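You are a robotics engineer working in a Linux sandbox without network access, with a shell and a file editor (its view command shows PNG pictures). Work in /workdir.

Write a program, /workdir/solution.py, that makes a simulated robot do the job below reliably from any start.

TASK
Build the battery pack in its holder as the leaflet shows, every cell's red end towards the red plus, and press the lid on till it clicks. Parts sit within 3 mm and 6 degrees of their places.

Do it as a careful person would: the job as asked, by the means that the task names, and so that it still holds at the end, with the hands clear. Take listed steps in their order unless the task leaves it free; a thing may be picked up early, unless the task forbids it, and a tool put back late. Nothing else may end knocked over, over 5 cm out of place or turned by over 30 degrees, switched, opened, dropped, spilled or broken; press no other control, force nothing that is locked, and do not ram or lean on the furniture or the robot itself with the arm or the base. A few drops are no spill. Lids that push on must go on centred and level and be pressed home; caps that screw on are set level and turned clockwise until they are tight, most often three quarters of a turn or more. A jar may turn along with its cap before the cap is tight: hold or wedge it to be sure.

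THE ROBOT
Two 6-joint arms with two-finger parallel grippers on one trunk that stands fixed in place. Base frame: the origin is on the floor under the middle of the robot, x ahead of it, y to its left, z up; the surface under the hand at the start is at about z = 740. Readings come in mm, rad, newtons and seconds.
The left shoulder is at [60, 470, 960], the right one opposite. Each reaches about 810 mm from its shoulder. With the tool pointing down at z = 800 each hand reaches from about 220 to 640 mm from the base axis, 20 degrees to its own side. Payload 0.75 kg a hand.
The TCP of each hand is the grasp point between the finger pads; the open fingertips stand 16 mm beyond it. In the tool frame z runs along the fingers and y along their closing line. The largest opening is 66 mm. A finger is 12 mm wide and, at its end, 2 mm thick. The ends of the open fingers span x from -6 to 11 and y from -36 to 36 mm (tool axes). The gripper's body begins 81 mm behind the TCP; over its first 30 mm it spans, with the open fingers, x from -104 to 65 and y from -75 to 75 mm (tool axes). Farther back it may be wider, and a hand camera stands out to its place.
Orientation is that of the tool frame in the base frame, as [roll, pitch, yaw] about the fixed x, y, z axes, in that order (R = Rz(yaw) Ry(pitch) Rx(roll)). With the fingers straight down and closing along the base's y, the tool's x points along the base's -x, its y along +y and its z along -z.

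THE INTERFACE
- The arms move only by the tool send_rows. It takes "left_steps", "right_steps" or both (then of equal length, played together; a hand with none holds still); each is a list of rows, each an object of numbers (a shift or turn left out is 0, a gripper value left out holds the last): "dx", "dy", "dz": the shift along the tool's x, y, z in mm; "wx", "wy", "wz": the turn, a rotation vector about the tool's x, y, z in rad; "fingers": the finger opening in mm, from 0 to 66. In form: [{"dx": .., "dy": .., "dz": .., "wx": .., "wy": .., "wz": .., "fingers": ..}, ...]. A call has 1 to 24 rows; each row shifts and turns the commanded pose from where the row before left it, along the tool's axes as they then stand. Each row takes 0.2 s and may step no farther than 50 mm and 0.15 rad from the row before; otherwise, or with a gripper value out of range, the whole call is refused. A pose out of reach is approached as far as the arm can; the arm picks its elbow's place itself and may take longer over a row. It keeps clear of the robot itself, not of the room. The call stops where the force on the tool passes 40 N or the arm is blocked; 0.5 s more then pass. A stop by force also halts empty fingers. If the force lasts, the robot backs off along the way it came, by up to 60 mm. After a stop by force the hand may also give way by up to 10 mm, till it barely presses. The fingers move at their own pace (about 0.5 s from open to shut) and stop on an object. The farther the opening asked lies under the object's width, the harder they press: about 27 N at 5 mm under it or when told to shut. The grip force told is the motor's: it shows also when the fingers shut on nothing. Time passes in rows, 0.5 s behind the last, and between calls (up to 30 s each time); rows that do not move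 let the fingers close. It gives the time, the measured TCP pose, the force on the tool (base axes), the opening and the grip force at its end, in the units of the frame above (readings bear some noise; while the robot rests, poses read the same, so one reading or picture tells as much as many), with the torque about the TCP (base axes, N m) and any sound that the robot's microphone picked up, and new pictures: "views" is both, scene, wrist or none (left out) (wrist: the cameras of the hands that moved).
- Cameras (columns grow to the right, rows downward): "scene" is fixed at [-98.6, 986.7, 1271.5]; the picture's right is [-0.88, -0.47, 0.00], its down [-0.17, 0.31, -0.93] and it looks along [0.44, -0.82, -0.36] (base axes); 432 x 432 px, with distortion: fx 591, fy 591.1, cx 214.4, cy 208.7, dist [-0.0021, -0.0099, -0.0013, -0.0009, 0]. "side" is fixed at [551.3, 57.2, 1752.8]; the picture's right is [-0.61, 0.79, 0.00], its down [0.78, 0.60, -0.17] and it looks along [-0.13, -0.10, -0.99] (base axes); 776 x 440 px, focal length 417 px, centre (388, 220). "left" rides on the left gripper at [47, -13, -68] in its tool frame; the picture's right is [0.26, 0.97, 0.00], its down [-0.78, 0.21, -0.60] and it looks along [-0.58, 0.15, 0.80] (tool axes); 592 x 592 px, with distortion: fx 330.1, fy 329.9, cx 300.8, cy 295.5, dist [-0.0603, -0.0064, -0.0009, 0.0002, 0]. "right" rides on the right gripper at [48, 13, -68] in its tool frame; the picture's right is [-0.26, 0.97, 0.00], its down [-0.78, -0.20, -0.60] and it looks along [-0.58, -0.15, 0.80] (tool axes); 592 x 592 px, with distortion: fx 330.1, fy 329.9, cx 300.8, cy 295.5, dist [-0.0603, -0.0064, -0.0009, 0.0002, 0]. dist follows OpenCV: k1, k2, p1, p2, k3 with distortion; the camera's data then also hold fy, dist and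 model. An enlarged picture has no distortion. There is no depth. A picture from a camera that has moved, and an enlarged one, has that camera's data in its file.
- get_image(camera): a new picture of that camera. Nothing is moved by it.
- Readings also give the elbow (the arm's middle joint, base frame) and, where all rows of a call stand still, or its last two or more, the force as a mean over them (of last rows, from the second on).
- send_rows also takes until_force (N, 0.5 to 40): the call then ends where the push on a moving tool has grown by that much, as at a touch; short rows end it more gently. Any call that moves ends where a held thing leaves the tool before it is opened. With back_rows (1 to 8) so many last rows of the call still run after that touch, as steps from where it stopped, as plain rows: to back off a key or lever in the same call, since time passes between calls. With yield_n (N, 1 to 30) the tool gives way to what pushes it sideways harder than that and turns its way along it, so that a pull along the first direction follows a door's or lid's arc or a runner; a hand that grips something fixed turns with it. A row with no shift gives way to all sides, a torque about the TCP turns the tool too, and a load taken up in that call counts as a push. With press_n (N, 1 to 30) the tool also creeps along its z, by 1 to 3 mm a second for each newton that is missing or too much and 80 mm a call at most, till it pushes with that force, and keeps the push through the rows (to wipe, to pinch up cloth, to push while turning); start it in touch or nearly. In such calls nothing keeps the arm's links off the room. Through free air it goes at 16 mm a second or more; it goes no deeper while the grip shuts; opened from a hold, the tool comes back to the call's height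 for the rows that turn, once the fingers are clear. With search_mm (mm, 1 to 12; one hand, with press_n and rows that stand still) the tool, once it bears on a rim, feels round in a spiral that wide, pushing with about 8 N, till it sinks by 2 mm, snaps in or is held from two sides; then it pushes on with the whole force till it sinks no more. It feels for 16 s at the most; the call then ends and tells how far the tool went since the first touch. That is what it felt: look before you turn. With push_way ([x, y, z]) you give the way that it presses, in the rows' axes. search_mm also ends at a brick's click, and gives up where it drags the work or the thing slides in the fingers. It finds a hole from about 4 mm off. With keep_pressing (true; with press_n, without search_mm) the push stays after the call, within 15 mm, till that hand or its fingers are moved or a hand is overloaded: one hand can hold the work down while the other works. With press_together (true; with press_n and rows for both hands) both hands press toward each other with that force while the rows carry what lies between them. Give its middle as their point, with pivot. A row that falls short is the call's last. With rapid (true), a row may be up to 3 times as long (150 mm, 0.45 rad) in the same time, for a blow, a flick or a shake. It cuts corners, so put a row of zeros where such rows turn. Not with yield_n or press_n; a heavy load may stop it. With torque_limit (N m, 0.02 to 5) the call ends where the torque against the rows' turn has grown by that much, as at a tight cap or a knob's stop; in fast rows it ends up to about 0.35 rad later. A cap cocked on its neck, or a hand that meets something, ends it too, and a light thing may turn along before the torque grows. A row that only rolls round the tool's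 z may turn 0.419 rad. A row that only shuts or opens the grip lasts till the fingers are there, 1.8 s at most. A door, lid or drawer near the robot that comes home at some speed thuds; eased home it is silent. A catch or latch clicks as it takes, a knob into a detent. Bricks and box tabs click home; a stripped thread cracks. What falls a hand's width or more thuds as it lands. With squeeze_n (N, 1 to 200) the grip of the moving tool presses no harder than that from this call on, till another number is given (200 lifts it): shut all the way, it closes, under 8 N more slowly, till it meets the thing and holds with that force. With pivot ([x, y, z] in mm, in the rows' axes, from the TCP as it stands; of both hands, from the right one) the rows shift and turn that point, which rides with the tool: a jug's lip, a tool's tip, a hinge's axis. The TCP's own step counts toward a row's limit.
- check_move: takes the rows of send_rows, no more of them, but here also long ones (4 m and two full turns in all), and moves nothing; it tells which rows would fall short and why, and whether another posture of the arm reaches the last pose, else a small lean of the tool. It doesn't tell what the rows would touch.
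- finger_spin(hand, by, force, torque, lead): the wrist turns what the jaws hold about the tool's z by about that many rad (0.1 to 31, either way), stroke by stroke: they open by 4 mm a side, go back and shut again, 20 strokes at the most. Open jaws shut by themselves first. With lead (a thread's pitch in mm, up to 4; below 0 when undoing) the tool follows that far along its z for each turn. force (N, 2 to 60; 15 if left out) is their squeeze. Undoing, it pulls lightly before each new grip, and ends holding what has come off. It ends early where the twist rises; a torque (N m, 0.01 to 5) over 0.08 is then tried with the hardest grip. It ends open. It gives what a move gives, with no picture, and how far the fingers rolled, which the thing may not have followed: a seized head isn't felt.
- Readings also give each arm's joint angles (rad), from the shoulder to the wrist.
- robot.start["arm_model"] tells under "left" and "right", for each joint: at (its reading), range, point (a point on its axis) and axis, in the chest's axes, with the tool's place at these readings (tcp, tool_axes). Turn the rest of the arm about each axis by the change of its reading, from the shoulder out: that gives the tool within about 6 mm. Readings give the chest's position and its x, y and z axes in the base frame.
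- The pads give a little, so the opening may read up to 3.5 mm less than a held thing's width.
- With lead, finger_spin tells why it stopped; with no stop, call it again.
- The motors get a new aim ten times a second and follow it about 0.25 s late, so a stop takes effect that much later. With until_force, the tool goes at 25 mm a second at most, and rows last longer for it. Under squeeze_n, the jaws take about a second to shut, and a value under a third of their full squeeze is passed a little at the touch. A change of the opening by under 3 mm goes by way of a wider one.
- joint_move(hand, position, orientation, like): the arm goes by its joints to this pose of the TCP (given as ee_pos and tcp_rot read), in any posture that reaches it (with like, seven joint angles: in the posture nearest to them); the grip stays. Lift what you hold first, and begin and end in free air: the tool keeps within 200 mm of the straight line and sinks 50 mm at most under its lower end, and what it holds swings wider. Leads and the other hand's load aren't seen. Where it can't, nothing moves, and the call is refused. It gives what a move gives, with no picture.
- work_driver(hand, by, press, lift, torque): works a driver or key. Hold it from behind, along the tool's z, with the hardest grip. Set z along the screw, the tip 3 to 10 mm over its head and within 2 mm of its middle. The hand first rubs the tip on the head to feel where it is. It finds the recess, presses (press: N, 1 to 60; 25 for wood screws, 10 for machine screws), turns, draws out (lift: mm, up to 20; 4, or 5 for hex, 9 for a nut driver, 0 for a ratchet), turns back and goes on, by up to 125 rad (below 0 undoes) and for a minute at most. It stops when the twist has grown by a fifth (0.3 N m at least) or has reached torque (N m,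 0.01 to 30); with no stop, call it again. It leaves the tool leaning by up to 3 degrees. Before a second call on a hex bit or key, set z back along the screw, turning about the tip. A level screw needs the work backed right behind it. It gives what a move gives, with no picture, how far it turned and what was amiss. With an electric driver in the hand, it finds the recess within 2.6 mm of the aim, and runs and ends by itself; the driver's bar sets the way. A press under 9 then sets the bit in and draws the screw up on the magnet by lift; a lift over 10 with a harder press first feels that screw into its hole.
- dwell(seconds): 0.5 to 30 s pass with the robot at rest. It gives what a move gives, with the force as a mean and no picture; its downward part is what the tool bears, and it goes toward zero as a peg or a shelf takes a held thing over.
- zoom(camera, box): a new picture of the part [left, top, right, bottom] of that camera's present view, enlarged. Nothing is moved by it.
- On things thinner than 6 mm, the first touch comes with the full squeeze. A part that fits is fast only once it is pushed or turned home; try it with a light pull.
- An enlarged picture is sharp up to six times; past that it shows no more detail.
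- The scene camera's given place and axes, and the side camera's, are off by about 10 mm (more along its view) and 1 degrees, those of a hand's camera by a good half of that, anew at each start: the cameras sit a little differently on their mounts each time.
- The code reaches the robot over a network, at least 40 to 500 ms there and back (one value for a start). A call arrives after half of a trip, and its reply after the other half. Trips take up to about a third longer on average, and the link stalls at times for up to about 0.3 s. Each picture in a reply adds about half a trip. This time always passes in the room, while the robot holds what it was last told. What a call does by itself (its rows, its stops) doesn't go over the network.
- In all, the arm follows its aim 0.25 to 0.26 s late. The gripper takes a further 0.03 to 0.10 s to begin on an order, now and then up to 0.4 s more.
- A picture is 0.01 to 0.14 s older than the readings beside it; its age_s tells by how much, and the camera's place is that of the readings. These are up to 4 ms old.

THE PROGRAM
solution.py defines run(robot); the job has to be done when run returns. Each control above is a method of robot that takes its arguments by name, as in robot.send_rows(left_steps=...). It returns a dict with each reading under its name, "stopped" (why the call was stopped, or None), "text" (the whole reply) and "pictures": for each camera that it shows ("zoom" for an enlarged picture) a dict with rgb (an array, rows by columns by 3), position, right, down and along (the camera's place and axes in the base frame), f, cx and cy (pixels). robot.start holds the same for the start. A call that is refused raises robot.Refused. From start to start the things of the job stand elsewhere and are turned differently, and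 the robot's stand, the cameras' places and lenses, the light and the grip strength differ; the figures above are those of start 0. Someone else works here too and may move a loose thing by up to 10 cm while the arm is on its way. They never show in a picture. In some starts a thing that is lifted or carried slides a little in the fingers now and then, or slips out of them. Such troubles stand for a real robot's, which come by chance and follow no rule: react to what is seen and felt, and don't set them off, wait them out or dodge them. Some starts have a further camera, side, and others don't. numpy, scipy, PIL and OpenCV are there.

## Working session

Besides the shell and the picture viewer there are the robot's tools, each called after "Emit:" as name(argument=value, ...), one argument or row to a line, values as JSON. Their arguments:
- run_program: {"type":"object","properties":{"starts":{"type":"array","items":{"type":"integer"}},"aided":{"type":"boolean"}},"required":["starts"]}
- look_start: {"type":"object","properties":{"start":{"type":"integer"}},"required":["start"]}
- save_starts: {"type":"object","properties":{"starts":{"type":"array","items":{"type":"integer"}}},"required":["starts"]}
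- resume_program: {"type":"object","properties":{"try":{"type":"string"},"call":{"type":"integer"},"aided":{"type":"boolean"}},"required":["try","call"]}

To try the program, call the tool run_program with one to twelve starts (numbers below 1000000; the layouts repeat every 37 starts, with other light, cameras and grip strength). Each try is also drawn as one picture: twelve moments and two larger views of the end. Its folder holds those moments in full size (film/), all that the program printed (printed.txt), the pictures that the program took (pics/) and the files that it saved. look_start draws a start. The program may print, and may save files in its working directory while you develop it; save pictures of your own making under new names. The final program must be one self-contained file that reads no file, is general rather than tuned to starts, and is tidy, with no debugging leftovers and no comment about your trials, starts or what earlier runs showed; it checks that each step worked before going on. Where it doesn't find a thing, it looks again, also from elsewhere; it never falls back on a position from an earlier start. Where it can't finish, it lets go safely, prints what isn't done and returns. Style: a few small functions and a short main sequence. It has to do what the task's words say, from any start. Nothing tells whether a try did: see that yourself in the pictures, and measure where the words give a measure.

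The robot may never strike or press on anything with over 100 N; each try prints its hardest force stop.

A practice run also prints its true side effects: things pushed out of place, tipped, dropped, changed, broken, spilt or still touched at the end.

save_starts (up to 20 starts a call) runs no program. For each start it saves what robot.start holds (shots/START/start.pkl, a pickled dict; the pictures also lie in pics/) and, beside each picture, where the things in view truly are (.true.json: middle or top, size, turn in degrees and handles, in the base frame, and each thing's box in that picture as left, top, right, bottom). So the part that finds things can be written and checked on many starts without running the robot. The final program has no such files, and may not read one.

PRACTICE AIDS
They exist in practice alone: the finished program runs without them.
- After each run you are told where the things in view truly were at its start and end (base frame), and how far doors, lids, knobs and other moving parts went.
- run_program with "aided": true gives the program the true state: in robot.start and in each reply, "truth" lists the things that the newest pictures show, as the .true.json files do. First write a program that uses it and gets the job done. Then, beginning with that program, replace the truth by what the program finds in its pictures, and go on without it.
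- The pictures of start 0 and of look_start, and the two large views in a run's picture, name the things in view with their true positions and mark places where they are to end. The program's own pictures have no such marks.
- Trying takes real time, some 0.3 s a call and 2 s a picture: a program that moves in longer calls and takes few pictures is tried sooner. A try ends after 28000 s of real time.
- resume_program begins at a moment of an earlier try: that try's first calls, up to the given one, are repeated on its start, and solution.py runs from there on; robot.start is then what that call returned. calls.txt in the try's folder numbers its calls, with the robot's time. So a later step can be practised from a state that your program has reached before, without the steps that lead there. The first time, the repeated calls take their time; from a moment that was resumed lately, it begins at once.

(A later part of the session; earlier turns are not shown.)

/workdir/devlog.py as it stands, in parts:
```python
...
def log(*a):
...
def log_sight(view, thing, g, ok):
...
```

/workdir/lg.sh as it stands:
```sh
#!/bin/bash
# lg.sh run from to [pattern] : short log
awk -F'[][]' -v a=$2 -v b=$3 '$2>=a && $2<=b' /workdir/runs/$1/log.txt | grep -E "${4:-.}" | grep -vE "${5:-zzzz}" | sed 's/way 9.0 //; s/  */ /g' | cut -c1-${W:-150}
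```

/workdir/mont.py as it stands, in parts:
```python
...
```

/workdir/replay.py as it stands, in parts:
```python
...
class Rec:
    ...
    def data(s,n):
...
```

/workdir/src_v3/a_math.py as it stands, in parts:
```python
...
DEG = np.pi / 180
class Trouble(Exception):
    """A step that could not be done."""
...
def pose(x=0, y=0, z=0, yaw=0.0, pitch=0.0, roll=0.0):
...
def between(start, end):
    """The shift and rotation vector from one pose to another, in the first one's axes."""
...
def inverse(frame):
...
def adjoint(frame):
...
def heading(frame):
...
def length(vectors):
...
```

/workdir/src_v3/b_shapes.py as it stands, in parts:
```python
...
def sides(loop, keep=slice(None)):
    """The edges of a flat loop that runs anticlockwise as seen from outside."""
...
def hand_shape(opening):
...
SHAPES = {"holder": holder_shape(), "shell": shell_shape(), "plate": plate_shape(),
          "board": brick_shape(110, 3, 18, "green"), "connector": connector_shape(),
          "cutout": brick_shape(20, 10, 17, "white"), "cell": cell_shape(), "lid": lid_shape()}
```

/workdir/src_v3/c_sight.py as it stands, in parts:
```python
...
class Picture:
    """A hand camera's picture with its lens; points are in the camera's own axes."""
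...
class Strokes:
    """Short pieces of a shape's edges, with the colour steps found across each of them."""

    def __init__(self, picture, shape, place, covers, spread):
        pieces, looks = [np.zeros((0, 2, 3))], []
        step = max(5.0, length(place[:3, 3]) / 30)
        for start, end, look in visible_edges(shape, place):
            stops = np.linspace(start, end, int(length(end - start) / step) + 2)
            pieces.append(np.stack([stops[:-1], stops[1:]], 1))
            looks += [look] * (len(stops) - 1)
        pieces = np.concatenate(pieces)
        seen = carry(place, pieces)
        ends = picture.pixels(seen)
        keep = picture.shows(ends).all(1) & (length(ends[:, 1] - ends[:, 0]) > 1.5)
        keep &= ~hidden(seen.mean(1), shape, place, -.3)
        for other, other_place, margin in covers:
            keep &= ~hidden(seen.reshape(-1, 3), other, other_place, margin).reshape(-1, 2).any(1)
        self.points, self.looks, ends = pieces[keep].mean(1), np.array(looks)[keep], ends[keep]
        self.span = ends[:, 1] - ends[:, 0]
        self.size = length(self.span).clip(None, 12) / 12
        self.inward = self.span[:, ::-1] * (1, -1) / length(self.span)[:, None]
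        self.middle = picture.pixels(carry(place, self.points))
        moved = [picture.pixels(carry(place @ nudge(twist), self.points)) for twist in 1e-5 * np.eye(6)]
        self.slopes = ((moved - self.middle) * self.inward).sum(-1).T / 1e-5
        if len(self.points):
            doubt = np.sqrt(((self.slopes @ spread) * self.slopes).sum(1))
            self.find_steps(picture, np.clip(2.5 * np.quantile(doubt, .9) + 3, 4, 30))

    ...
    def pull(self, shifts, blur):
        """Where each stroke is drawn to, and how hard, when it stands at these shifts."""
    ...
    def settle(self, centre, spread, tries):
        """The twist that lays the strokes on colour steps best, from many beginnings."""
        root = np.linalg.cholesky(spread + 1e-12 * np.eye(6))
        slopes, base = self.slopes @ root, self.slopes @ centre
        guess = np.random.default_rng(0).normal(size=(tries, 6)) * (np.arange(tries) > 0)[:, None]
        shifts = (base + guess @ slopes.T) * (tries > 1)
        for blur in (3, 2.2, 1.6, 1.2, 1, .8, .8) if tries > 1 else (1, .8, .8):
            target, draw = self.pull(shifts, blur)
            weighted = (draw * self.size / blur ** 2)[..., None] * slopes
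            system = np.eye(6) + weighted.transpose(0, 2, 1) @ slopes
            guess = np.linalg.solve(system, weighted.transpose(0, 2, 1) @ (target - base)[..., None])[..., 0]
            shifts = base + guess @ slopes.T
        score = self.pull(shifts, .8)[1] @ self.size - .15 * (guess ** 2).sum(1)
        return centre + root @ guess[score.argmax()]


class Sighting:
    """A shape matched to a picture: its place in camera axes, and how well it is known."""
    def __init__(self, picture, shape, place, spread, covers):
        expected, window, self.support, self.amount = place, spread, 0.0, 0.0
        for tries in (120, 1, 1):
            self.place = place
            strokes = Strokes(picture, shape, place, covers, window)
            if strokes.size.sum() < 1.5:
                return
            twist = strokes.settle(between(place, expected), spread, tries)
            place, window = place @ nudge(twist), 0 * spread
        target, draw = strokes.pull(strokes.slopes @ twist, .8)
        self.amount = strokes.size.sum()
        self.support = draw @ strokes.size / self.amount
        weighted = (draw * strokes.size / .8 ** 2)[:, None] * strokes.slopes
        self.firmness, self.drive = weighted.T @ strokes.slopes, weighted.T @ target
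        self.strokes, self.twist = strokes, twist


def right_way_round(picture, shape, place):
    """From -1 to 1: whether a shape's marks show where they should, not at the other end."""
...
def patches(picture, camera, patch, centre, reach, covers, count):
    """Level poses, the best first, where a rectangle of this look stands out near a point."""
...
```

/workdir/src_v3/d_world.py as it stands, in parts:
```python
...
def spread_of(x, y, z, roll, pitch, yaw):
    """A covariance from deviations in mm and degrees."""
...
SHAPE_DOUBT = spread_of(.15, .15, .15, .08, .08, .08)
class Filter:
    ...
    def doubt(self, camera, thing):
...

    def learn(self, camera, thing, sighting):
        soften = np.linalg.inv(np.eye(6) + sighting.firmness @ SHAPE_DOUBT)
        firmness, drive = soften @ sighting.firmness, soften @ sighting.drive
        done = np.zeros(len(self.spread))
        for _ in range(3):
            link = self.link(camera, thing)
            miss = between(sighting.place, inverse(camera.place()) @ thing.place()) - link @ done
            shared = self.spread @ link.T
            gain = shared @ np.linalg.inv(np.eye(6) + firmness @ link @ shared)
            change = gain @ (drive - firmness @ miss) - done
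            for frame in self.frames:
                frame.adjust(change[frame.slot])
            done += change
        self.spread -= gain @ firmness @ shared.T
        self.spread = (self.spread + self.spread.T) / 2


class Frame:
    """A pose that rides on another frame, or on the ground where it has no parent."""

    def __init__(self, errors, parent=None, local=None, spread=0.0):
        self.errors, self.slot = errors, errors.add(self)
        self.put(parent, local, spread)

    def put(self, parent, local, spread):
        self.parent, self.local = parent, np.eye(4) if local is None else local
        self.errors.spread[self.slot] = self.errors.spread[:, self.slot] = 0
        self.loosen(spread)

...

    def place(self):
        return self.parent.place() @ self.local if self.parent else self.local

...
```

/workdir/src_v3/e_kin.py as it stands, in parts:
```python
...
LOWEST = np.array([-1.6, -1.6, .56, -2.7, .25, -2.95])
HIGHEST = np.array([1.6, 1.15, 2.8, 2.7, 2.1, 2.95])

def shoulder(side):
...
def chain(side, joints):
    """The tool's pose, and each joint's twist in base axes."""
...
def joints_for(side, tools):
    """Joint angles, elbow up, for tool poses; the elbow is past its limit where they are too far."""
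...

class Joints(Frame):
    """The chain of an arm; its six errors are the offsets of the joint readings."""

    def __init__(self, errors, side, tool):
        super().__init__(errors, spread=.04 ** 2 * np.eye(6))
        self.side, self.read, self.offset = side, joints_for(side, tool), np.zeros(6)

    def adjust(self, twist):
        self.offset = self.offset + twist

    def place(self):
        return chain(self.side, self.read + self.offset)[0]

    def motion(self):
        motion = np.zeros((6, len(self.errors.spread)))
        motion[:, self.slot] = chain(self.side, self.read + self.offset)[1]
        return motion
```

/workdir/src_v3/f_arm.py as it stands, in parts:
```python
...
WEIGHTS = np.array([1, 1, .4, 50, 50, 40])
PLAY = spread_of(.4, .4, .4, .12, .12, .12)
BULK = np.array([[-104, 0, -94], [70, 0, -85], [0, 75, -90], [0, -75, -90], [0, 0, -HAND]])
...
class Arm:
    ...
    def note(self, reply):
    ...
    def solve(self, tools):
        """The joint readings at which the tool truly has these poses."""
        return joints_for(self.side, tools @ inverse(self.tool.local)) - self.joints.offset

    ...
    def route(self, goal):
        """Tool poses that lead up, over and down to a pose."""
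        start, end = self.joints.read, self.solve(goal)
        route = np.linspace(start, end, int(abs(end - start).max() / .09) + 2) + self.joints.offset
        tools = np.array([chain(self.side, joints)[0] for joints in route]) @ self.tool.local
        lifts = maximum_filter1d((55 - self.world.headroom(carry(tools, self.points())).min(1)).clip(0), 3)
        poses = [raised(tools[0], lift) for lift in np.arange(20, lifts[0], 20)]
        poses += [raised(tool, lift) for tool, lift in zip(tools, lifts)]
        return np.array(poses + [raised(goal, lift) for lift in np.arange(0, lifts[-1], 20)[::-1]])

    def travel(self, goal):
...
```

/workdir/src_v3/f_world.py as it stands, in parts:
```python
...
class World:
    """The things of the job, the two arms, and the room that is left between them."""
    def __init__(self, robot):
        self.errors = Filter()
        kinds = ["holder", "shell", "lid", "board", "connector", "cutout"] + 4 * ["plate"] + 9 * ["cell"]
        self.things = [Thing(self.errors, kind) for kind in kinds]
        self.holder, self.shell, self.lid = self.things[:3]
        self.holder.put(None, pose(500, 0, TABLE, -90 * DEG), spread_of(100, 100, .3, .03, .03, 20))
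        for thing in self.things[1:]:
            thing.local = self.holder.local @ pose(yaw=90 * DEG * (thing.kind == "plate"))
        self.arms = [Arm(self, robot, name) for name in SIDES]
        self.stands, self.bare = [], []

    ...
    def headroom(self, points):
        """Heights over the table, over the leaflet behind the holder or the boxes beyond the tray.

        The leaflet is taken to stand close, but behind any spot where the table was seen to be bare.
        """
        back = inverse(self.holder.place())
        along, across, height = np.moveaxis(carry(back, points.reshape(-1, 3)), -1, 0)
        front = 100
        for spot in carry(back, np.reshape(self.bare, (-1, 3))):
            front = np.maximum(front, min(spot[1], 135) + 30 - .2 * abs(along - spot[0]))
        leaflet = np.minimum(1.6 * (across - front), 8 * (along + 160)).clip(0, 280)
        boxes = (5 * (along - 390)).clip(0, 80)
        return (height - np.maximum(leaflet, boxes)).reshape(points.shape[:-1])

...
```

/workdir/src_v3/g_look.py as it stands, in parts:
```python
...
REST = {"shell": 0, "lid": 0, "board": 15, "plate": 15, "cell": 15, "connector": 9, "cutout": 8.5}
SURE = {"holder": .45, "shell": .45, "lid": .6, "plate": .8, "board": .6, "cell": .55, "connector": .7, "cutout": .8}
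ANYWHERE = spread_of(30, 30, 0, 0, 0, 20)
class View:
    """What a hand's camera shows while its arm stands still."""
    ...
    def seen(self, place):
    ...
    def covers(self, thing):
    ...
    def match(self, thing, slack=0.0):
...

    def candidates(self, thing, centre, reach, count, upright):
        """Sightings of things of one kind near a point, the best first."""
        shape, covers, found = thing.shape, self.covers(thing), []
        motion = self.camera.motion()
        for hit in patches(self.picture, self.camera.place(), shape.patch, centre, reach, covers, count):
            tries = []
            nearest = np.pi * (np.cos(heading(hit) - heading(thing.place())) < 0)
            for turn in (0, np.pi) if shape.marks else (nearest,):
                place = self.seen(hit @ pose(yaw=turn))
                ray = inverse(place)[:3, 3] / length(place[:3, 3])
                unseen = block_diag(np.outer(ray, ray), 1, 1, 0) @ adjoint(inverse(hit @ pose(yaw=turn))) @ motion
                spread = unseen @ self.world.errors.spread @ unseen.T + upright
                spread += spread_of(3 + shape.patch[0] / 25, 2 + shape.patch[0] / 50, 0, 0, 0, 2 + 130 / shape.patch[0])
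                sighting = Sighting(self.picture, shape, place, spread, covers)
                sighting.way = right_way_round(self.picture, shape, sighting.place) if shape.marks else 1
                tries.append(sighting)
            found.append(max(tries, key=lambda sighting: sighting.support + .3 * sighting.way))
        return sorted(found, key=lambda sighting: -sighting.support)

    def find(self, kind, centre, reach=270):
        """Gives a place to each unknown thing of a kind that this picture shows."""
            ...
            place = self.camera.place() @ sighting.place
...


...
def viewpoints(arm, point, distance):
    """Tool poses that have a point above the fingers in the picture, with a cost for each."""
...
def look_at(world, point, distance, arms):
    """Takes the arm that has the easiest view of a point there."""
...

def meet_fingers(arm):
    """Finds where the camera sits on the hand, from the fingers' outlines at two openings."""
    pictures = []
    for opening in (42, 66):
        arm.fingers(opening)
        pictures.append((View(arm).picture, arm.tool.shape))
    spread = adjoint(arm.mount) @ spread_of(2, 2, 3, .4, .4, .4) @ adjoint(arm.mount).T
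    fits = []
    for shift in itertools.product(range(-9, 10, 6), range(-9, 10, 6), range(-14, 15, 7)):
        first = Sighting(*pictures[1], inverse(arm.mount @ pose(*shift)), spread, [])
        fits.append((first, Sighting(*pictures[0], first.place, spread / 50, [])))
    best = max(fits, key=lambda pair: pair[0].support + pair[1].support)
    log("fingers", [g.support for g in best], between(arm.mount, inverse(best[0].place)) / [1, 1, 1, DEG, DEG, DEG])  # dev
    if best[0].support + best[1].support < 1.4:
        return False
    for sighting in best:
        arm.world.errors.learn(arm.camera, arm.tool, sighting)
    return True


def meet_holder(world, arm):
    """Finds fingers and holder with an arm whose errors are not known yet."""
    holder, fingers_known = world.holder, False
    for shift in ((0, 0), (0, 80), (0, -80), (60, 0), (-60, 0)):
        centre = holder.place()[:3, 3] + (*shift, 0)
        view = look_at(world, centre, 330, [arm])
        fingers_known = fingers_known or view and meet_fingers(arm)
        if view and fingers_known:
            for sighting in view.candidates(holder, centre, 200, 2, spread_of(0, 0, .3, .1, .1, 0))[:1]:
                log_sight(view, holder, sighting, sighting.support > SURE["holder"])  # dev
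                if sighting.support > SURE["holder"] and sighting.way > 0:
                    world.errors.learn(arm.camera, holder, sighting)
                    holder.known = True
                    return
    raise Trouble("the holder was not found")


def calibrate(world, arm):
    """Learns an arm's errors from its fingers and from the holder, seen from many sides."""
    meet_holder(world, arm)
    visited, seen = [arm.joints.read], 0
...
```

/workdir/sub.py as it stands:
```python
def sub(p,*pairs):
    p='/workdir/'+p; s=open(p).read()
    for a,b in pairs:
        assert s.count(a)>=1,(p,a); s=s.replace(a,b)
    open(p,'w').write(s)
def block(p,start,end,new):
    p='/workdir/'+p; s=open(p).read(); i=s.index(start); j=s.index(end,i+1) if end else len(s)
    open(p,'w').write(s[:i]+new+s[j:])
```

```bash
cd /workdir && cat > e2.py <<'EOF'
from sub import *
block('src/d_world.py','    def learn(self','class Frame:','''    def weigh(self, change, spread, camera, thing, sighting):
        """A change of the errors and their spread, with one more sighting weighed in."""
        soften = np.linalg.inv(np.eye(6) + sighting.firmness @ SHAPE_DOUBT)
        link = self.link(camera, thing)
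        miss = between(sighting.place, inverse(camera.place()) @ thing.place()) + link @ change
        shared = spread @ link.T
        gain = shared @ np.linalg.inv(np.eye(6) + soften @ sighting.firmness @ link @ shared) @ soften
        spread = spread - gain @ sighting.firmness @ shared.T
        return change + gain @ (sighting.drive - sighting.firmness @ miss), (spread + spread.T) / 2

    def adjust(self, change):
        for frame in self.frames:
            frame.adjust(change[frame.slot])

    def learn(self, camera, thing, sighting):
        done = np.zeros(len(self.spread))
        for _ in range(3):
            change, spread = self.weigh(-done, self.spread, camera, thing, sighting)
            self.adjust(change)
            done += change
        self.spread = spread


''')
sub('src/d_world.py',('''        self.parent, self.local = parent, np.eye(4) if local is None else local
''','''        self.parent = parent
        self.local = self.first = np.eye(4) if local is None else local
'''),('''    def place(self):
        return self.parent''','''    def strayed(self):
        """All that has been learned of its error."""
        return between(self.first, self.local)

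    def place(self):
        return self.parent'''))
block('src/e_kin.py','class Joints',None,'''class Joints(Frame):
    """The chain of an arm on its stand; its six errors are the offsets of the joint readings."""

    def __init__(self, errors, side, tool):
        foot = adjoint(pose(*shoulder(side)))
        stand = Frame(errors, spread=foot @ spread_of(1.5, 1.5, 1.5, .2, .55, 0) @ foot.T)
        super().__init__(errors, stand, spread=.04 ** 2 * np.eye(6))
        self.side, self.read, self.offset = side, joints_for(side, tool), np.zeros(6)

    def adjust(self, twist):
        self.offset = self.offset + twist

    def strayed(self):
        return self.offset

    def place_at(self, read):
        return self.parent.place() @ chain(self.side, read + self.offset)[0]

    def reading_for(self, places):
        return joints_for(self.side, inverse(self.parent.place()) @ places) - self.offset

    def place(self):
        return self.place_at(self.read)

    def motion(self):
        motion = self.parent.motion()
        motion[:, self.slot] = adjoint(self.parent.place()) @ chain(self.side, self.read + self.offset)[1]
        return motion
''')
sub('src/e_kin.py',('HIGHEST = np.array([1.6,','HIGHEST = np.array([1.22,'))
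sub('src/f_arm.py',('return joints_for(self.side, tools @ inverse(self.tool.local)) - self.joints.offset','return self.joints.reading_for(tools @ inverse(self.tool.local))'),
('''        route = np.linspace(start, end, int(abs(end - start).max() / .09) + 2) + self.joints.offset
        tools = np.array([chain(self.side, joints)[0] for joints in route]) @ self.tool.local
''','''        route = np.linspace(start, end, int(abs(end - start).max() / .09) + 2)
        tools = np.array([self.joints.place_at(joints) for joints in route]) @ self.tool.local
'''),('PLAY = spread_of(.4, .4, .4, .12, .12, .12)','PLAY = spread_of(.3, .3, .3, .09, .09, .09)'))
sub('src/f_world.py',('''            thing.local = self.holder.local @ pose(yaw=90 * DEG * (thing.kind == "plate"))''','''            thing.put(None, self.holder.local @ pose(yaw=90 * DEG * (thing.kind == "plate")), 0)'''),
('(5 * (along - 390))','(8 * (along - 345))'))
block('src/g_look.py','def meet_fingers','SPOTS =','''def meet_fingers(arm):
    """Sightings of the fingers' outlines at two openings, which tell where the camera sits; or none."""
    pictures = []
    for opening in (42, 66):
        arm.fingers(opening)
        pictures.append((View(arm).picture, arm.tool.shape))
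    spread = adjoint(arm.mount) @ spread_of(2, 2, 3, .4, .4, .4) @ adjoint(arm.mount).T
    fits = []
    for shift in itertools.product(range(-9, 10, 6), range(-9, 10, 6), range(-14, 15, 7)):
        first = Sighting(*pictures[1], inverse(arm.mount @ pose(*shift)), spread, [])
        fits.append((first, Sighting(*pictures[0], first.place, spread / 50, [])))
    best = max(fits, key=lambda pair: pair[0].support + pair[1].support)
    log("fingers", [g.support for g in best], between(arm.mount, inverse(best[0].place)) / [1, 1, 1, DEG, DEG, DEG])  # dev
    return best if best[0].support + best[1].support > 1.4 else ()


class Calibration:
    """Sightings of the fingers and of the holder, to which the arms' errors are fitted all at once."""

    def __init__(self, world):
        self.world, self.errors, self.spread, self.notes = world, world.errors, world.errors.spread.copy(), []

    def fit(self):
        """Gives how far each sighting then lies from what is believed."""
        now = [arm.joints.read for arm in self.world.arms]
        for _ in range(4):
            back = -np.concatenate([frame.strayed() for frame in self.errors.frames])
            change, spread, misses = back.copy(), self.spread.copy(), []
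            for arm, arm.joints.read, thing, sighting in self.notes:
                slot = arm.tool.slot
                change[slot], spread[slot], spread[:, slot], spread[slot, slot] = back[slot], 0, 0, PLAY
                change, spread = self.errors.weigh(change, spread, arm.camera, thing, sighting)
                believed = inverse(arm.camera.place()) @ thing.place()
                misses.append(length(between(sighting.place, believed)[:3]) * (thing is self.world.holder))
            self.errors.adjust(change)
        self.errors.spread = spread
        for arm, arm.joints.read in zip(self.world.arms, now):
            pass
        return np.array(misses)

    def add(self, arm, thing, sighting):
        self.notes.append((arm, arm.joints.read, thing, sighting))
        misses = self.fit()
        log("misses", misses)  # dev
        if self.count(arm) > 3 and misses.max() > 2:
            del self.notes[misses.argmax()]
            self.fit()

    def count(self, arm):
        return sum(note[0] is arm and note[2] is self.world.holder for note in self.notes)

    def see_holder(self, view, centre, reach):
        holder = self.world.holder
        found = [each for each in view.candidates(holder, centre, reach, 1, spread_of(0, 0, .3, .1, .1, 0)) if each.way > 0]
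        if holder.known:
            found.append(view.match(holder, spread_of(8, 8, 4, 1, 1, 1.5)))
        for sighting in sorted(found, key=lambda sighting: -sighting.support)[:1]:
            log_sight(view, holder, sighting, sighting.support > SURE["holder"])  # dev
            if sighting.support > SURE["holder"]:
                self.add(view.arm, holder, sighting)
                holder.known = True

    def meet(self, arm):
        """Finds fingers and holder with an arm whose errors are not known yet."""
        fingers = ()
        for shift in ((0, 0), (0, 80), (0, -80), (60, 0), (-60, 0), (50, 120), (50, -120)):
            centre = self.world.holder.place()[:3, 3] + (*shift, 0)
            view = look_at(self.world, centre, 330, [arm])
            if view and not fingers:
                fingers = meet_fingers(arm)
                for sighting in fingers:
                    self.add(arm, arm.tool, sighting)
                view = View(arm)
            if view and fingers:
                self.see_holder(view, centre, 200)
            if self.count(arm):
                return
        raise Trouble("the holder was not found")

    def learn(self, arm):
        """Looks at the holder from many sides."""
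        self.meet(arm)
        visited = [arm.joints.read]
        for distance in 2 * (300, 260, 230, 280, 220, 250):
            centre = self.world.holder.place()[:3, 3]
            tools, cost = viewpoints(arm, centre, distance)
            apart = length((arm.solve(tools)[:, None] - visited) * (1, 1, 1, 1, 1.5, .5)).min(1)
            arm.travel(tools[(cost - 2.5 * apart.clip(None, .6 * len(visited))).argmin()])
            self.see_holder(View(arm), centre, 70)
            visited.append(arm.joints.read)
            if self.count(arm) == 7:
                return
        if self.count(arm) < 5:
            raise Trouble("the arms could not be calibrated")


''')
sub('src/g_look.py',('SURE = {"holder": .45','SURE = {"holder": .52'))
EOF
python e2.py && cat > c7.py <<'EOF'
from replay import *
from multiprocessing import Pool
def calib(run,verbose=False):
    r=Rec(run); w=World(r); c=Calibration(w); out=[]
    end=min(g['n'] for g in r.S if g['kind'] not in('holder','hand'))
    ns=[n for n in sorted(r.views) if n<end]
    def ls(view,thing,g,ok): out.append('%s%d:%.2f%s'%(view.arm.name[0],r.n,g.support,'' if ok else '!'))
    def lg(*a):
        if a[0]=='misses' and a[1].max()>1.5: out.append('[m%.1f@%d]'%(a[1].max(),len(a[1])-1-a[1].argmax()))
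    dev.log_sight=ls; dev.log=lg
    for a in w.arms:
        mine=[n for n in ns if r.views[n][0]==a.name]; i=[k for k,n in enumerate(mine) if r.views[n][1]<50][-1]
        def fingers(op): r.n=mine[i+(op>50)]; a.tool.shape=hand_shape(round(r.views[r.n][1],1))
        a.fingers=fingers
        for s in meet_fingers(a): c.add(a,a.tool,s)
        for n in mine[i+1:]:
            c.see_holder(r.view(w,n),w.holder.place()[:3,3],70 if c.count(a) else 200)
    m=c.fit()
    return r,w,c,out,m
def f(run):
    t=time.process_time(); r,w,c,out,m=calib(run)
    return run+' '+' '.join(out)+'\n   miss '+str(m[m>0].round(1))+' holder %.1f %.1f yaw %.1f'%(*w.holder.place()[:2,3],heading(w.holder.place())/DEG)+' cpu %.0f'%(time.process_time()-t)
if __name__=='__main__':
    for l in Pool(2).imap(f,sys.argv[1:]): print(l,flush=True)
EOF
python c7.py $(cd runs; ls -d 020*)
```

```text
020_start0 l7:0.76 l10:0.76 l14:0.77 l16:0.74 l19:0.69 l23:0.68 l25:0.75 r33:0.74 r35:0.76 r38:0.74 r42:0.73 r45:0.64 r48:0.73 r50:0.72
   miss [0.4 0.5 0.5 0.3 0.7 0.4 0.1 0.2 0.5 0.2 0.8 0.5 0.4 0.8] holder 509.2 -4.8 yaw -89.8 cpu 13
020_start1 l7:0.65 l10:0.66 l13:0.65 l16:0.61 l19:0.60 l22:0.63 l26:0.66 l29:0.62 l31:0.65 r39:0.47! r41:0.66 r45:0.69 r47:0.66 r51:0.66 r53:0.64 r57:0.70 r60:0.69
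   miss [1.2 0.7 0.8 0.5 0.6 0.9 0.7 1.  0.  0.5 0.6 0.4 0.7 0.6 0.8 0.1] holder 554.4 44.1 yaw -89.9 cpu 13
020_start11 l11:0.56 l14:0.56 l18:0.54 l21:0.54 l23:0.56 l26:0.53 l28:0.54 r36:0.30! r39:0.37! r43:0.44! r47:0.27! r51:0.59 r55:0.65 r58:0.62
   miss [0.2 0.4 0.6 0.4 0.1 0.8 0.1 1.2 0.2 0.3] holder 454.1 -65.3 yaw -91.1 cpu 11
020_start20 l11:0.71 l13:0.73 l17:0.73 l21:0.67 l25:0.64 l28:0.70 l31:0.64 r40:0.72 r43:0.74 r47:0.72 r50:0.64 r54:0.67 r56:0.72 r59:0.71
   miss [0.4 0.5 0.3 0.3 0.5 0.6 0.2 1.  0.3 0.7 0.1 1.  0.8 0.2] holder 503.9 -105.1 yaw -89.6 cpu 13
020_start28 l11:0.60 l14:0.60 l16:0.61 l18:0.58 l23:0.55 l27:0.56 l31:0.64 r39:0.43! r42:0.68 r46:0.65 r49:0.61 r52:0.63 r56:0.65 r59:0.63
   miss [0.7 0.7 0.3 0.3 0.5 0.2 0.1 0.3 0.8 0.5 1.2 0.8 0.3] holder 449.8 -66.0 yaw -91.2 cpu 13
020_start33 l11:0.64 l14:0.67 l18:0.62 l20:0.60 l23:0.59 l25:0.66 l28:0.67 r35:0.47! r37:0.71 r41:0.69 r45:0.69 r48:0.66 r52:0.60 r55:0.67
   miss [0.4 0.4 0.2 0.2 0.4 0.6 0.1 0.3 0.6 0.4 0.4 0.4 0.3] holder 555.7 -61.0 yaw -90.3 cpu 12
020_start4 l7:0.69 l9:0.72 l13:0.72 l17:0.71 l20:0.62 l23:0.72 l25:0.72 r32:0.52! r36:0.74 r38:0.67 r42:0.72 r44:0.74 r46:0.75 r48:0.68
   miss [1.  0.4 0.6 0.7 0.7 0.9 0.3 0.4 0.8 0.4 0.2 0.4 0.5] holder 557.7 87.4 yaw -90.3 cpu 12
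020_start6 l7:0.55 l9:0.56 l12:0.58 l14:0.55 l17:0.53 l21:0.58 l24:0.59 r31:0.62 r34:0.63 r38:0.62 r40:0.59 r43:0.59 r47:0.62 r50:0.59
   miss [0.9 0.7 0.6 0.6 0.9 0.4 0.5 0.2 0.7 0.2 0.6 0.4 0.4 0.1] holder 503.9 45.9 yaw -89.4 cpu 12
```

```bash
cd /workdir && python show.py s=0.6 cols=4 lines=1 020_start11 36 39 43 47 020_start1 39 020_start28 39 020_start33 35 020_start4 32
```

```text
(no output)
```

View /workdir/tmp/m.png

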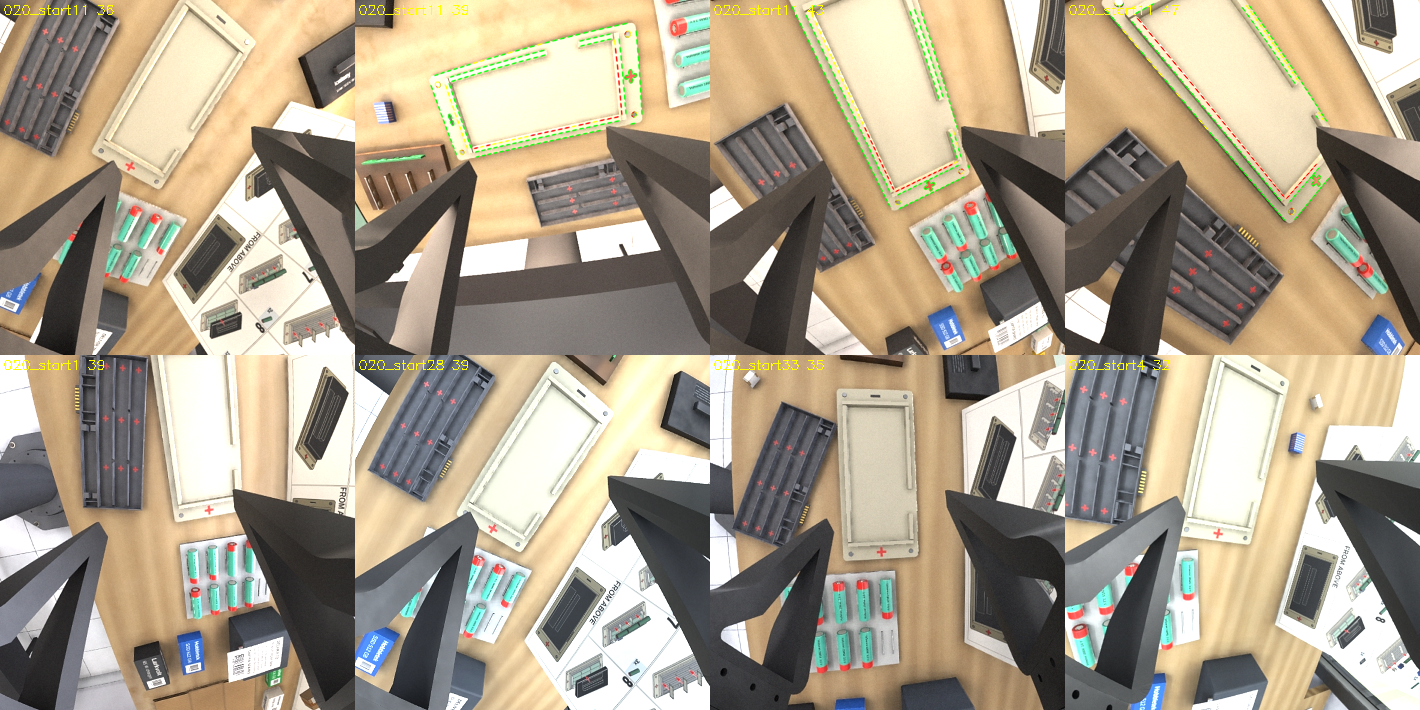

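```bash
cd /workdir && cat > c8.py <<'EOF'
from c7 import *
orig=Calibration.see_holder
def see(self,view,centre,reach):
    if view.arm.name=='right' and self.count(view.arm)<1:
        h=self.world.holder
        hits=patches(view.picture,view.camera.place(),h.shape.patch,centre,reach,view.covers(h),3)
        print('hits',[np.round(np.r_[p[:2,3],heading(p)/DEG]) for p in hits], 'holder',h.place()[:3,3])
        for g in view.candidates(h,centre,reach,3,spread_of(0,0,.3,.1,.1,0)):
            P=view.camera.place()@g.place; print('  ',round(g.support,2),round(g.way,1),P[:3,3],Rotation.from_matrix(P[:3,:3]).as_euler('xyz')/DEG)
    orig(self,view,centre,reach)
Calibration.see_holder=see
for run in sys.argv[1:]: print(run); calib(run)
EOF
python c8.py 020_start11 020_start1 020_start33; grep -A3 -m6 "view right" runs/020_start11/log.txt | grep holder | cut -c1-150
```

```text
020_start11
hits [array([462., -65.,  90.]), array([ 538., -238.,  129.])] holder [470.11 -52.56 739.96]
   0.62 1.0 [461.4  -58.14 737.95] [  2.35  -0.06 -88.69]
   0.1 -0.6 [ 548.99 -252.71  733.38] [  0.15   0.   -51.54]
hits [array([458., -48.,  90.])] holder [470.11 -52.56 739.96]
   0.59 -1.0 [455.46 -51.31 742.1 ] [-1.33 -0.2  92.14]
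hits [array([ 476., -248.,  103.]), array([453., -53.,  90.]), array([645., -82.,  90.])] holder [470.11 -52.56 739.96]
   0.61 0.0 [454.96 -52.71 743.33] [  2.     0.02 -87.79]
   0.13 -1.0 [ 487.91 -255.72  751.53] [ -0.06  -1.02 104.15]
   0.08 0.0 [680.42 -84.21 710.54] [ -7.24  -5.25 -89.56]
hits [array([441., -48.,  90.]), array([ 624., -103.,   90.])] holder [470.11 -52.56 739.96]
   0.45 0.0 [442.45 -31.11 743.09] [ 0.85  0.34 92.91]
   0.14 0.0 [650.96 -98.24 736.67] [ -2.2   -3.17 -88.87]
hits [array([449., -69.,  90.])] holder [470.11 -52.56 739.96]
   0.59 1.0 [450.91 -62.5  731.85] [  2.06  -1.89 -88.77]
020_start1
hits [array([555.,  39.,  90.]), array([ 572., -148.,  103.]), array([644., -38., 154.])] holder [551.08  39.33 739.93]
   0.66 0.0 [557.05  43.6  739.56] [  1.36  -0.5  -87.1 ]
   0.14 1.0 [ 575.39 -175.78  742.75] [ -0.61  -1.64 -78.43]
   0.07 -1.0 [625.74 -35.45 773.1 ] [  3.42  -2.18 -23.29]
hits [array([559.,  52.,  90.])] holder [551.08  39.33 739.93]
   0.64 -1.0 [560.71  43.42 741.83] [-1.94  0.34 92.43]
020_start33
hits [array([558., -58.,  90.]), array([ 535., -243.,   77.])] holder [566.68 -49.26 739.95]
   0.62 -1.0 [558.09 -63.88 734.93] [-0.96  1.12 88.77]
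   0.1 -1.0 [ 524.58 -244.75  756.86] [   1.32    1.65 -105.29]
hits [array([558., -53.,  90.]), array([ 645., -156.,  154.])] holder [566.68 -49.26 739.95]
   0.71 1.0 [560.15 -61.2  739.16] [  1.48  -0.34 -90.86]
   0.06 -1.0 [ 627.83 -141.78  759.88] [  2.7   -1.57 -24.5 ]
[36]   see holder 0.63/178 way 1.0 (461.3 -56.5 738.4 | 2.6 0.0 -88.6) [ 4.04 -8.91 -1.55  2.55  0.04  0.73]
[39]   see holder 0.63/205 way 9.0 (452.2 -63.9 740.5 | -0.0 0.1 -91.3) [-0.86 -1.97  0.57 -0.03  0.06 -0.16]
[43]   see holder 0.61/168 way 9.0 (451.8 -68.7 739.6 | -0.2 -0.1 -91.4) [ 2.08  0.16 -0.31 -0.17 -0.09 -0.04]
[47]   see holder 0.57/174 way 9.0 (456.1 -63.9 740.7 | 0.2 0.1 -91.3) [-1.16  2.12  0.73  0.17  0.12 -0.18]
```

```bash
cd /workdir && cat > e2.py <<'EOF'
from sub import *
block('src/g_look.py','    def candidates(','    def find(','''    def guess(self, thing, place, spread):
        """A sighting near a pose that was read off this picture, so that only the camera's slant and distance are in doubt."""
        ray = inverse(self.seen(place))[:3, 3] / length(self.seen(place)[:3, 3])
        unseen = block_diag(np.outer(ray, ray), 1, 1, 0) @ adjoint(inverse(place)) @ self.camera.motion()
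        spread = spread + unseen @ self.world.errors.spread @ unseen.T
        return Sighting(self.picture, thing.shape, self.seen(place), spread, self.covers(thing))

    def candidates(self, thing, centre, reach, count, upright):
        """Sightings of things of one kind near a point, the best first."""
        shape, found = thing.shape, []
        rough = upright + spread_of(3 + shape.patch[0] / 25, 2 + shape.patch[0] / 50, 0, 0, 0, 2 + 130 / shape.patch[0])
        for hit in patches(self.picture, self.camera.place(), shape.patch, centre, reach, self.covers(thing), count):
            hit = hit @ pose(yaw=np.pi * (np.cos(heading(hit) - heading(thing.place())) < 0))
            tries = [self.guess(thing, hit @ pose(yaw=turn), rough) for turn in (0, np.pi)[:1 + bool(shape.marks)]]
            if shape.marks:
                turned = max(tries, key=lambda sighting: sighting.support).place @ pose(yaw=np.pi)
                tries.append(Sighting(self.picture, shape, turned, spread_of(2, 1.5, 1, .5, .5, 1), self.covers(thing)))
            for sighting in tries:
                sighting.way = right_way_round(self.picture, shape, sighting.place) if shape.marks else 1
            found.append(max(tries, key=lambda sighting: sighting.support + .3 * sighting.way))
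        return sorted(found, key=lambda sighting: -sighting.support)

''')
block('src/g_look.py','    def add(self, arm','    def meet(self','''    def add(self, arm, thing, sighting):
        """Takes a sighting in, and drops those that are faint beside it or do not fit the rest."""
        self.notes.append((arm, arm.joints.read, thing, sighting))
        best = max(note[3].support for note in self.notes if note[:3:2] == (arm, thing))
        self.notes = [note for note in self.notes if note[:3:2] != (arm, thing) or note[3].support > .77 * best]
        misses = self.fit()
        log("misses", misses)  # dev
        if self.count(arm) > 3 and misses.max() > 2:
            del self.notes[misses.argmax()]
            self.fit()

    def count(self, arm):
        return sum(note[:3:2] == (arm, self.world.holder) for note in self.notes)

    def see_holder(self, view, centre, reach):
        holder = self.world.holder
        found = [each for each in view.candidates(holder, centre, reach, 2, spread_of(0, 0, .3, .1, .1, 0))
                 if each.way > 0 or holder.known and each.place[:3, 0] @ view.seen(holder.place())[:3, 0] > .9]
        if holder.known:
            found.append(view.match(holder, spread_of(8, 8, 4, 1, 1, 1.5)))
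        for sighting in sorted(found, key=lambda sighting: -sighting.support)[:1]:
            log_sight(view, holder, sighting, sighting.support > SURE["holder"])  # dev
            if sighting.support > SURE["holder"]:
                self.add(view.arm, holder, sighting)
                holder.known = True

''')
sub('src/g_look.py',('SURE = {"holder": .52','SURE = {"holder": .42'))
EOF
python e2.py; python c7.py $(cd runs; ls -d 020* 018*)
```

```text
018_start0 l7:0.76 l10:0.76 l14:0.77 l16:0.73 l19:0.69 l22:0.68 l25:0.71 r32:0.74 r34:0.75 r38:0.75 r42:0.72 r45:0.65 r49:0.76 r52:0.73
   miss [0.5 0.4 0.2 0.6 0.5 0.5 0.1 0.5 0.7 0.4 0.6 0.6 0.4 0.6] holder 509.9 -5.1 yaw -89.8 cpu 13
018_start11 l11:0.57 l13:0.55 l17:0.56 l21:0.53 l23:0.55 l26:0.53 l30:0.54 r38:0.62 r40:0.61 r43:0.64 r45:0.64 r49:0.63 r51:0.64 r56:0.55 r59:0.60
   miss [0.6 0.5 0.4 0.3 0.6 0.5 0.4 0.9 0.2 0.8 0.7 0.7 0.4 1.3 0.2] holder 455.1 -64.8 yaw -91.1 cpu 14
018_start33 l11:0.63 l14:0.67 l18:0.62 l20:0.58 l23:0.59 l25:0.67 l28:0.66 r35:0.67 r37:0.72 r41:0.69 r45:0.69 r48:0.65 r52:0.60 r55:0.67
   miss [0.4 0.3 0.1 0.1 0.2 0.5 0.1 0.8 0.3 0.6 0.4 0.5 0.3 0.3] holder 555.4 -61.0 yaw -90.3 cpu 14
018_start6 l7:0.55 l9:0.57 l12:0.58 l14:0.56 l18:0.53 l22:0.58 l25:0.59 r32:0.63 r35:0.62 r39:0.62 r41:0.58 r44:0.58 r48:0.60 r51:0.60
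   miss [0.7 0.3 0.5 0.5 0.5 0.1 0.4 0.3 0.4 0.1 0.8 0.3 0.  0.1] holder 503.6 45.5 yaw -89.4 cpu 15
020_start0 l7:0.76 l10:0.76 l14:0.77 l16:0.74 l19:0.69 l23:0.68 l25:0.75 r33:0.74 r35:0.76 r38:0.74 r42:0.73 r45:0.64 r48:0.73 r50:0.72
   miss [0.4 0.5 0.5 0.3 0.7 0.5 0.1 0.2 0.5 0.1 0.8 0.5 0.4 0.8] holder 509.2 -4.8 yaw -89.8 cpu 13
020_start1 l7:0.65 l10:0.66 l13:0.65 l16:0.61 l19:0.60 l22:0.63 l26:0.66 l29:0.62 l31:0.65 r39:0.66 r41:0.66 r45:0.69 r47:0.66 r51:0.66 r53:0.64 r57:0.70 r60:0.69
   miss [1.2 0.7 0.8 0.5 0.6 0.9 0.7 1.  0.  1.2 0.5 0.6 0.4 0.7 0.6 0.8 0.1] holder 554.4 44.2 yaw -89.9 cpu 14
020_start11 l11:0.56 l14:0.56 l18:0.54 l21:0.54 l23:0.56 l26:0.53 l28:0.54 r36:0.62 r39:0.63 r43:0.61 r47:0.57 r51:0.59 r55:0.65 r58:0.62
   miss [0.2 0.4 0.6 0.4 0.1 0.8 0.1 0.7 0.1 0.6 0.5 1.  0.6 0.3] holder 454.7 -64.9 yaw -91.0 cpu 15
020_start20 l11:0.71 l13:0.73 l17:0.73 l21:0.67 l25:0.64 l28:0.70 l31:0.64 r40:0.72 r43:0.74 r47:0.72 r50:0.64 r54:0.67 r56:0.72 r59:0.71
   miss [0.4 0.5 0.3 0.3 0.5 0.6 0.2 1.  0.3 0.7 0.1 1.  0.8 0.2] holder 503.9 -105.1 yaw -89.6 cpu 15
020_start28 l11:0.60 l14:0.60 l16:0.61 l18:0.58 l23:0.55 l27:0.56 l31:0.64 r39:0.67 r42:0.68 r46:0.65 r49:0.61 r52:0.63 r56:0.65 r59:0.63
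   miss [0.7 0.7 0.3 0.3 0.5 0.2 0.1 0.9 0.4 0.8 0.5 1.2 0.9 0.3] holder 449.9 -66.0 yaw -91.2 cpu 15
020_start33 l11:0.64 l14:0.67 l18:0.62 l20:0.60 l23:0.59 l25:0.66 l28:0.67 r35:0.67 r37:0.71 r41:0.69 r45:0.69 r48:0.66 r52:0.60 r55:0.66
   miss [0.4 0.4 0.2 0.2 0.4 0.6 0.1 0.6 0.2 0.6 0.4 0.4 0.4 0.3] holder 555.8 -60.9 yaw -90.3 cpu 15
020_start4 l7:0.69 l9:0.72 l13:0.72 l17:0.71 l20:0.62 l23:0.72 l25:0.72 r32:0.73 r36:0.74 r38:0.67 r42:0.72 r44:0.74 r46:0.75 r48:0.68
   miss [1.  0.4 0.6 0.7 0.7 0.9 0.3 0.9 0.3 0.5 0.4 0.2 0.5 0.1] holder 557.8 87.4 yaw -90.3 cpu 14
020_start6 l7:0.55 l9:0.56 l12:0.58 l14:0.55 l17:0.53 l21:0.58 l24:0.59 r31:0.62 r34:0.63 r38:0.62 r40:0.59 r43:0.59 r47:0.62 r50:0.59
   miss [0.9 0.7 0.6 0.6 0.9 0.4 0.5 0.2 0.7 0.2 0.6 0.4 0.4 0.1] holder 503.9 45.9 yaw -89.4 cpu 13
```

```bash
cd /workdir && cat > e2.py <<'EOF'
from sub import *
sub('src/c_sight.py',('''        self.inward = self.span''','''        run = abs(pieces[keep, 1] - pieces[keep, 0])
        crosswise = run[:, 0] < .5 * length(run)
        scarcity = self.size[~crosswise].sum() / (2 * self.size[crosswise].sum() + 1e-9)
        self.worth = self.size * np.where(crosswise, np.clip(scarcity, 1, 4), 1)
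        self.inward = self.span'''),
('weighted = (draw * self.size / blur ** 2)','weighted = (draw * self.worth / blur ** 2)'),
('score = self.pull(shifts, .8)[1] @ self.size','score = self.pull(shifts, .8)[1] @ self.worth'),
('self.support = draw @ strokes.size / self.amount','self.support = draw @ strokes.worth / strokes.worth.sum()'),
('''    """Short pieces of a shape's edges, with the colour steps found across each of them."""''','''    """Short pieces of a shape's edges, with the colour steps found across each of them.

    The few pieces at the ends of a long part are worth more than those of its sides.
    """'''))
EOF
python e2.py
cat > s1.py <<'EOF'
# re-run recorded sightings with present code
from replay import *
from multiprocessing import Pool
def again(r,g,pic=None,spread=None,place=None):
    p,s,cov=g['args']; pic=pic or Picture(r.data(g['n']))
    cov=[(SHAPES[k] if k!='hand' else hand_shape(round(g['opening'],1)),P.astype(float),m) for k,P,m in cov]
    return Sighting(pic,SHAPES[g['kind']],p if place is None else place,s if spread is None else spread,cov)
def f(run):
    r=Rec(run); out=[]; old={}
    for l in open(f'runs/{run}/log.txt'):
        m=re.match(r'\[(\d+)\]\s+(see|NOT) (\w+) ([\d.]+)/(\d+) way (\S+)',l)
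        if m: old.setdefault(int(m[1]),[]).append((m[3],float(m[4]),float(m[5]),float(m[6])))
    for n in sorted(old)[:70]:
        G=[g for g in r.S if g['n']==n]; pic=Picture(r.data(G[0]['n'])) if G else None
        for g,o in zip(G,old[n]):
            if g['kind']!=o[0] or o[2]<2 or g['kind']=='hand': continue
            s=again(r,g,pic); held=length(g['place'][:3,3]-g['tool'][:3,3])<60 and g['opening']<30
            out.append((run,n,g['kind'],g['ok'],o[3]!=9,held,o[1],s.support,s.amount,between(g['place'],s.place)))
    return out
if __name__=='__main__':
    R=sum(Pool(2).map(f,sys.argv[1:]),[]); pickle.dump(R,open('tmp/s1.pkl','wb'))
    for kind in SHAPES:
        for name,sel in (('find ok',lambda x:x[4] and x[3]),('find no',lambda x:x[4] and not x[3]),('held',lambda x:not x[4] and x[5]),('track',lambda x:not x[4] and not x[5] and x[8]>6)):
            X=[x for x in R if x[2]==kind and sel(x)]
            if X: print(kind,name,len(X),'old',np.quantile([x[6] for x in X],(0,.1,.5,.9,1)),'new',np.quantile([x[7] for x in X],(0,.1,.5,.9,1)),'moved>1mm',sum(length(x[9][:3])>1 for x in X))
EOF
time python s1.py $(cd runs; ls -d 020*)
```

```text
holder find ok 5 old [0.56 0.58 0.64 0.69 0.71] new [0.56 0.58 0.64 0.69 0.71] moved>1mm 0
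holder find no 4 old [0.08 0.08 0.1  0.17 0.2 ] new [0.08 0.08 0.1  0.17 0.2 ] moved>1mm 0
holder held 19 old [0.44 0.49 0.65 0.74 0.77] new [0.44 0.5  0.65 0.74 0.77] moved>1mm 0
holder track 269 old [0.02 0.4  0.62 0.71 0.83] new [0.02 0.4  0.62 0.72 0.83] moved>1mm 0
shell find ok 8 old [0.47 0.48 0.55 0.61 0.65] new [0.52 0.53 0.6  0.64 0.68] moved>1mm 0
shell find no 185 old [0.01 0.07 0.14 0.2  0.34] new [0.01 0.07 0.13 0.18 0.29] moved>1mm 71
shell held 39 old [0.29 0.5  0.6  0.7  0.72] new [0.28 0.56 0.66 0.74 0.76] moved>1mm 0
shell track 144 old [0.1  0.19 0.58 0.75 0.85] new [0.1  0.26 0.61 0.77 0.86] moved>1mm 0
plate find ok 32 old [0.83 0.86 0.94 0.98 0.98] new [0.79 0.85 0.93 0.97 0.98] moved>1mm 1
plate find no 49 old [0.2  0.45 0.53 0.92 0.99] new [0.19 0.41 0.55 0.93 0.99] moved>1mm 8
plate held 118 old [0.59 0.84 0.93 0.96 0.98] new [0.49 0.85 0.94 0.97 0.98] moved>1mm 1
plate track 187 old [0.5  0.84 0.96 0.99 0.99] new [0.55 0.8  0.96 0.99 1.  ] moved>1mm 7
board find ok 8 old [0.6  0.62 0.66 0.82 0.93] new [0.63 0.64 0.66 0.83 0.93] moved>1mm 0
board find no 37 old [0.1  0.2  0.3  0.38 0.42] new [0.12 0.2  0.3  0.39 0.4 ] moved>1mm 13
board held 13 old [0.51 0.51 0.57 0.64 0.7 ] new [0.51 0.54 0.57 0.66 0.69] moved>1mm 0
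board track 12 old [0.42 0.47 0.55 0.65 0.68] new [0.5  0.51 0.58 0.68 0.73] moved>1mm 1
connector find ok 9 old [0.72 0.75 0.82 0.91 0.92] new [0.72 0.75 0.82 0.91 0.92] moved>1mm 0
connector find no 54 old [0.02 0.06 0.19 0.43 0.65] new [0.03 0.05 0.19 0.42 0.65] moved>1mm 0
connector held 5 old [0.77 0.77 0.8  0.81 0.81] new [0.77 0.77 0.8  0.81 0.81] moved>1mm 0
connector track 2 old [0.78 0.79 0.84 0.89 0.9 ] new [0.78 0.79 0.84 0.89 0.9 ] moved>1mm 0
cutout find ok 8 old [0.8  0.81 0.86 0.94 0.94] new [0.8  0.8  0.87 0.94 0.94] moved>1mm 0
cutout find no 86 old [0.01 0.28 0.43 0.64 0.8 ] new [0.01 0.25 0.43 0.64 0.81] moved>1mm 1
cell find ok 72 old [0.58 0.63 0.8  0.88 0.92] new [0.59 0.65 0.8  0.87 0.92] moved>1mm 0
cell find no 183 old [0.01 0.05 0.17 0.46 0.8 ] new [0.01 0.05 0.17 0.45 0.8 ] moved>1mm 22
lid find ok 8 old [0.65 0.77 0.89 0.94 0.95] new [0.54 0.74 0.89 0.94 0.95] moved>1mm 1
lid find no 141 old [0.02 0.07 0.13 0.43 0.93] new [0.01 0.07 0.14 0.42 0.93] moved>1mm 25
real	1m4.620s
user	1m38.906s
sys	0m1.059s
```

```bash
cd /workdir && W=170 ./lg.sh 020_start11 353 400 'grasp|board|shifted' | head -24; python show.py s=1.2 cols=3 lines=1 pad=60 020_start11 368:board 020_start28 320:board 020_start6 345:board 020_start28 500:cutout 020_start33 485:cutout 020_start28 352:connector
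```

```text
[353] PLAN board 2.69 left at (426.1 178.2 755.0 | 0.0 0.0 -97.8) grip (-13.2 0.0 14.4 | 0.0 42.0 180.0) direct True
[359] see board 0.55/47 (423.9 177.8 755.6 | -0.1 0.0 -97.7) [ 0.69 -2.14 0.59 -0.07 0.03 0.13]
[367] grasp board 2.0 (-13.5 0.0 13.6 | 0.0 42.0 180.0) was (-13.5 0.3 13.6 | 0.4 42.0 -179.8)
[370] shifted 0.58 0.66
[370] see board 0.66/39 (426.0 176.0 793.7 | -0.6 6.4 -97.9) [ 2.08 0.17 2.23 -0.44 6.22 -0.49]
[372] see board 0.54/39 (489.2 -25.5 788.9 | -0.8 2.2 -91.4) [ 0.52 0.01 0.66 0.02 1.92 -0.11]
[374] see board 0.52/39 (490.0 -25.1 779.3 | -0.6 0.9 -91.1) [ 0.05 0.01 0.29 0.02 0.55 -0.04]
[388] see board 0.51/41 (493.2 -23.6 779.9 | -0.7 0.3 -90.8) [-0.06 0.05 0.22 -0.09 0.51 0.06]
```

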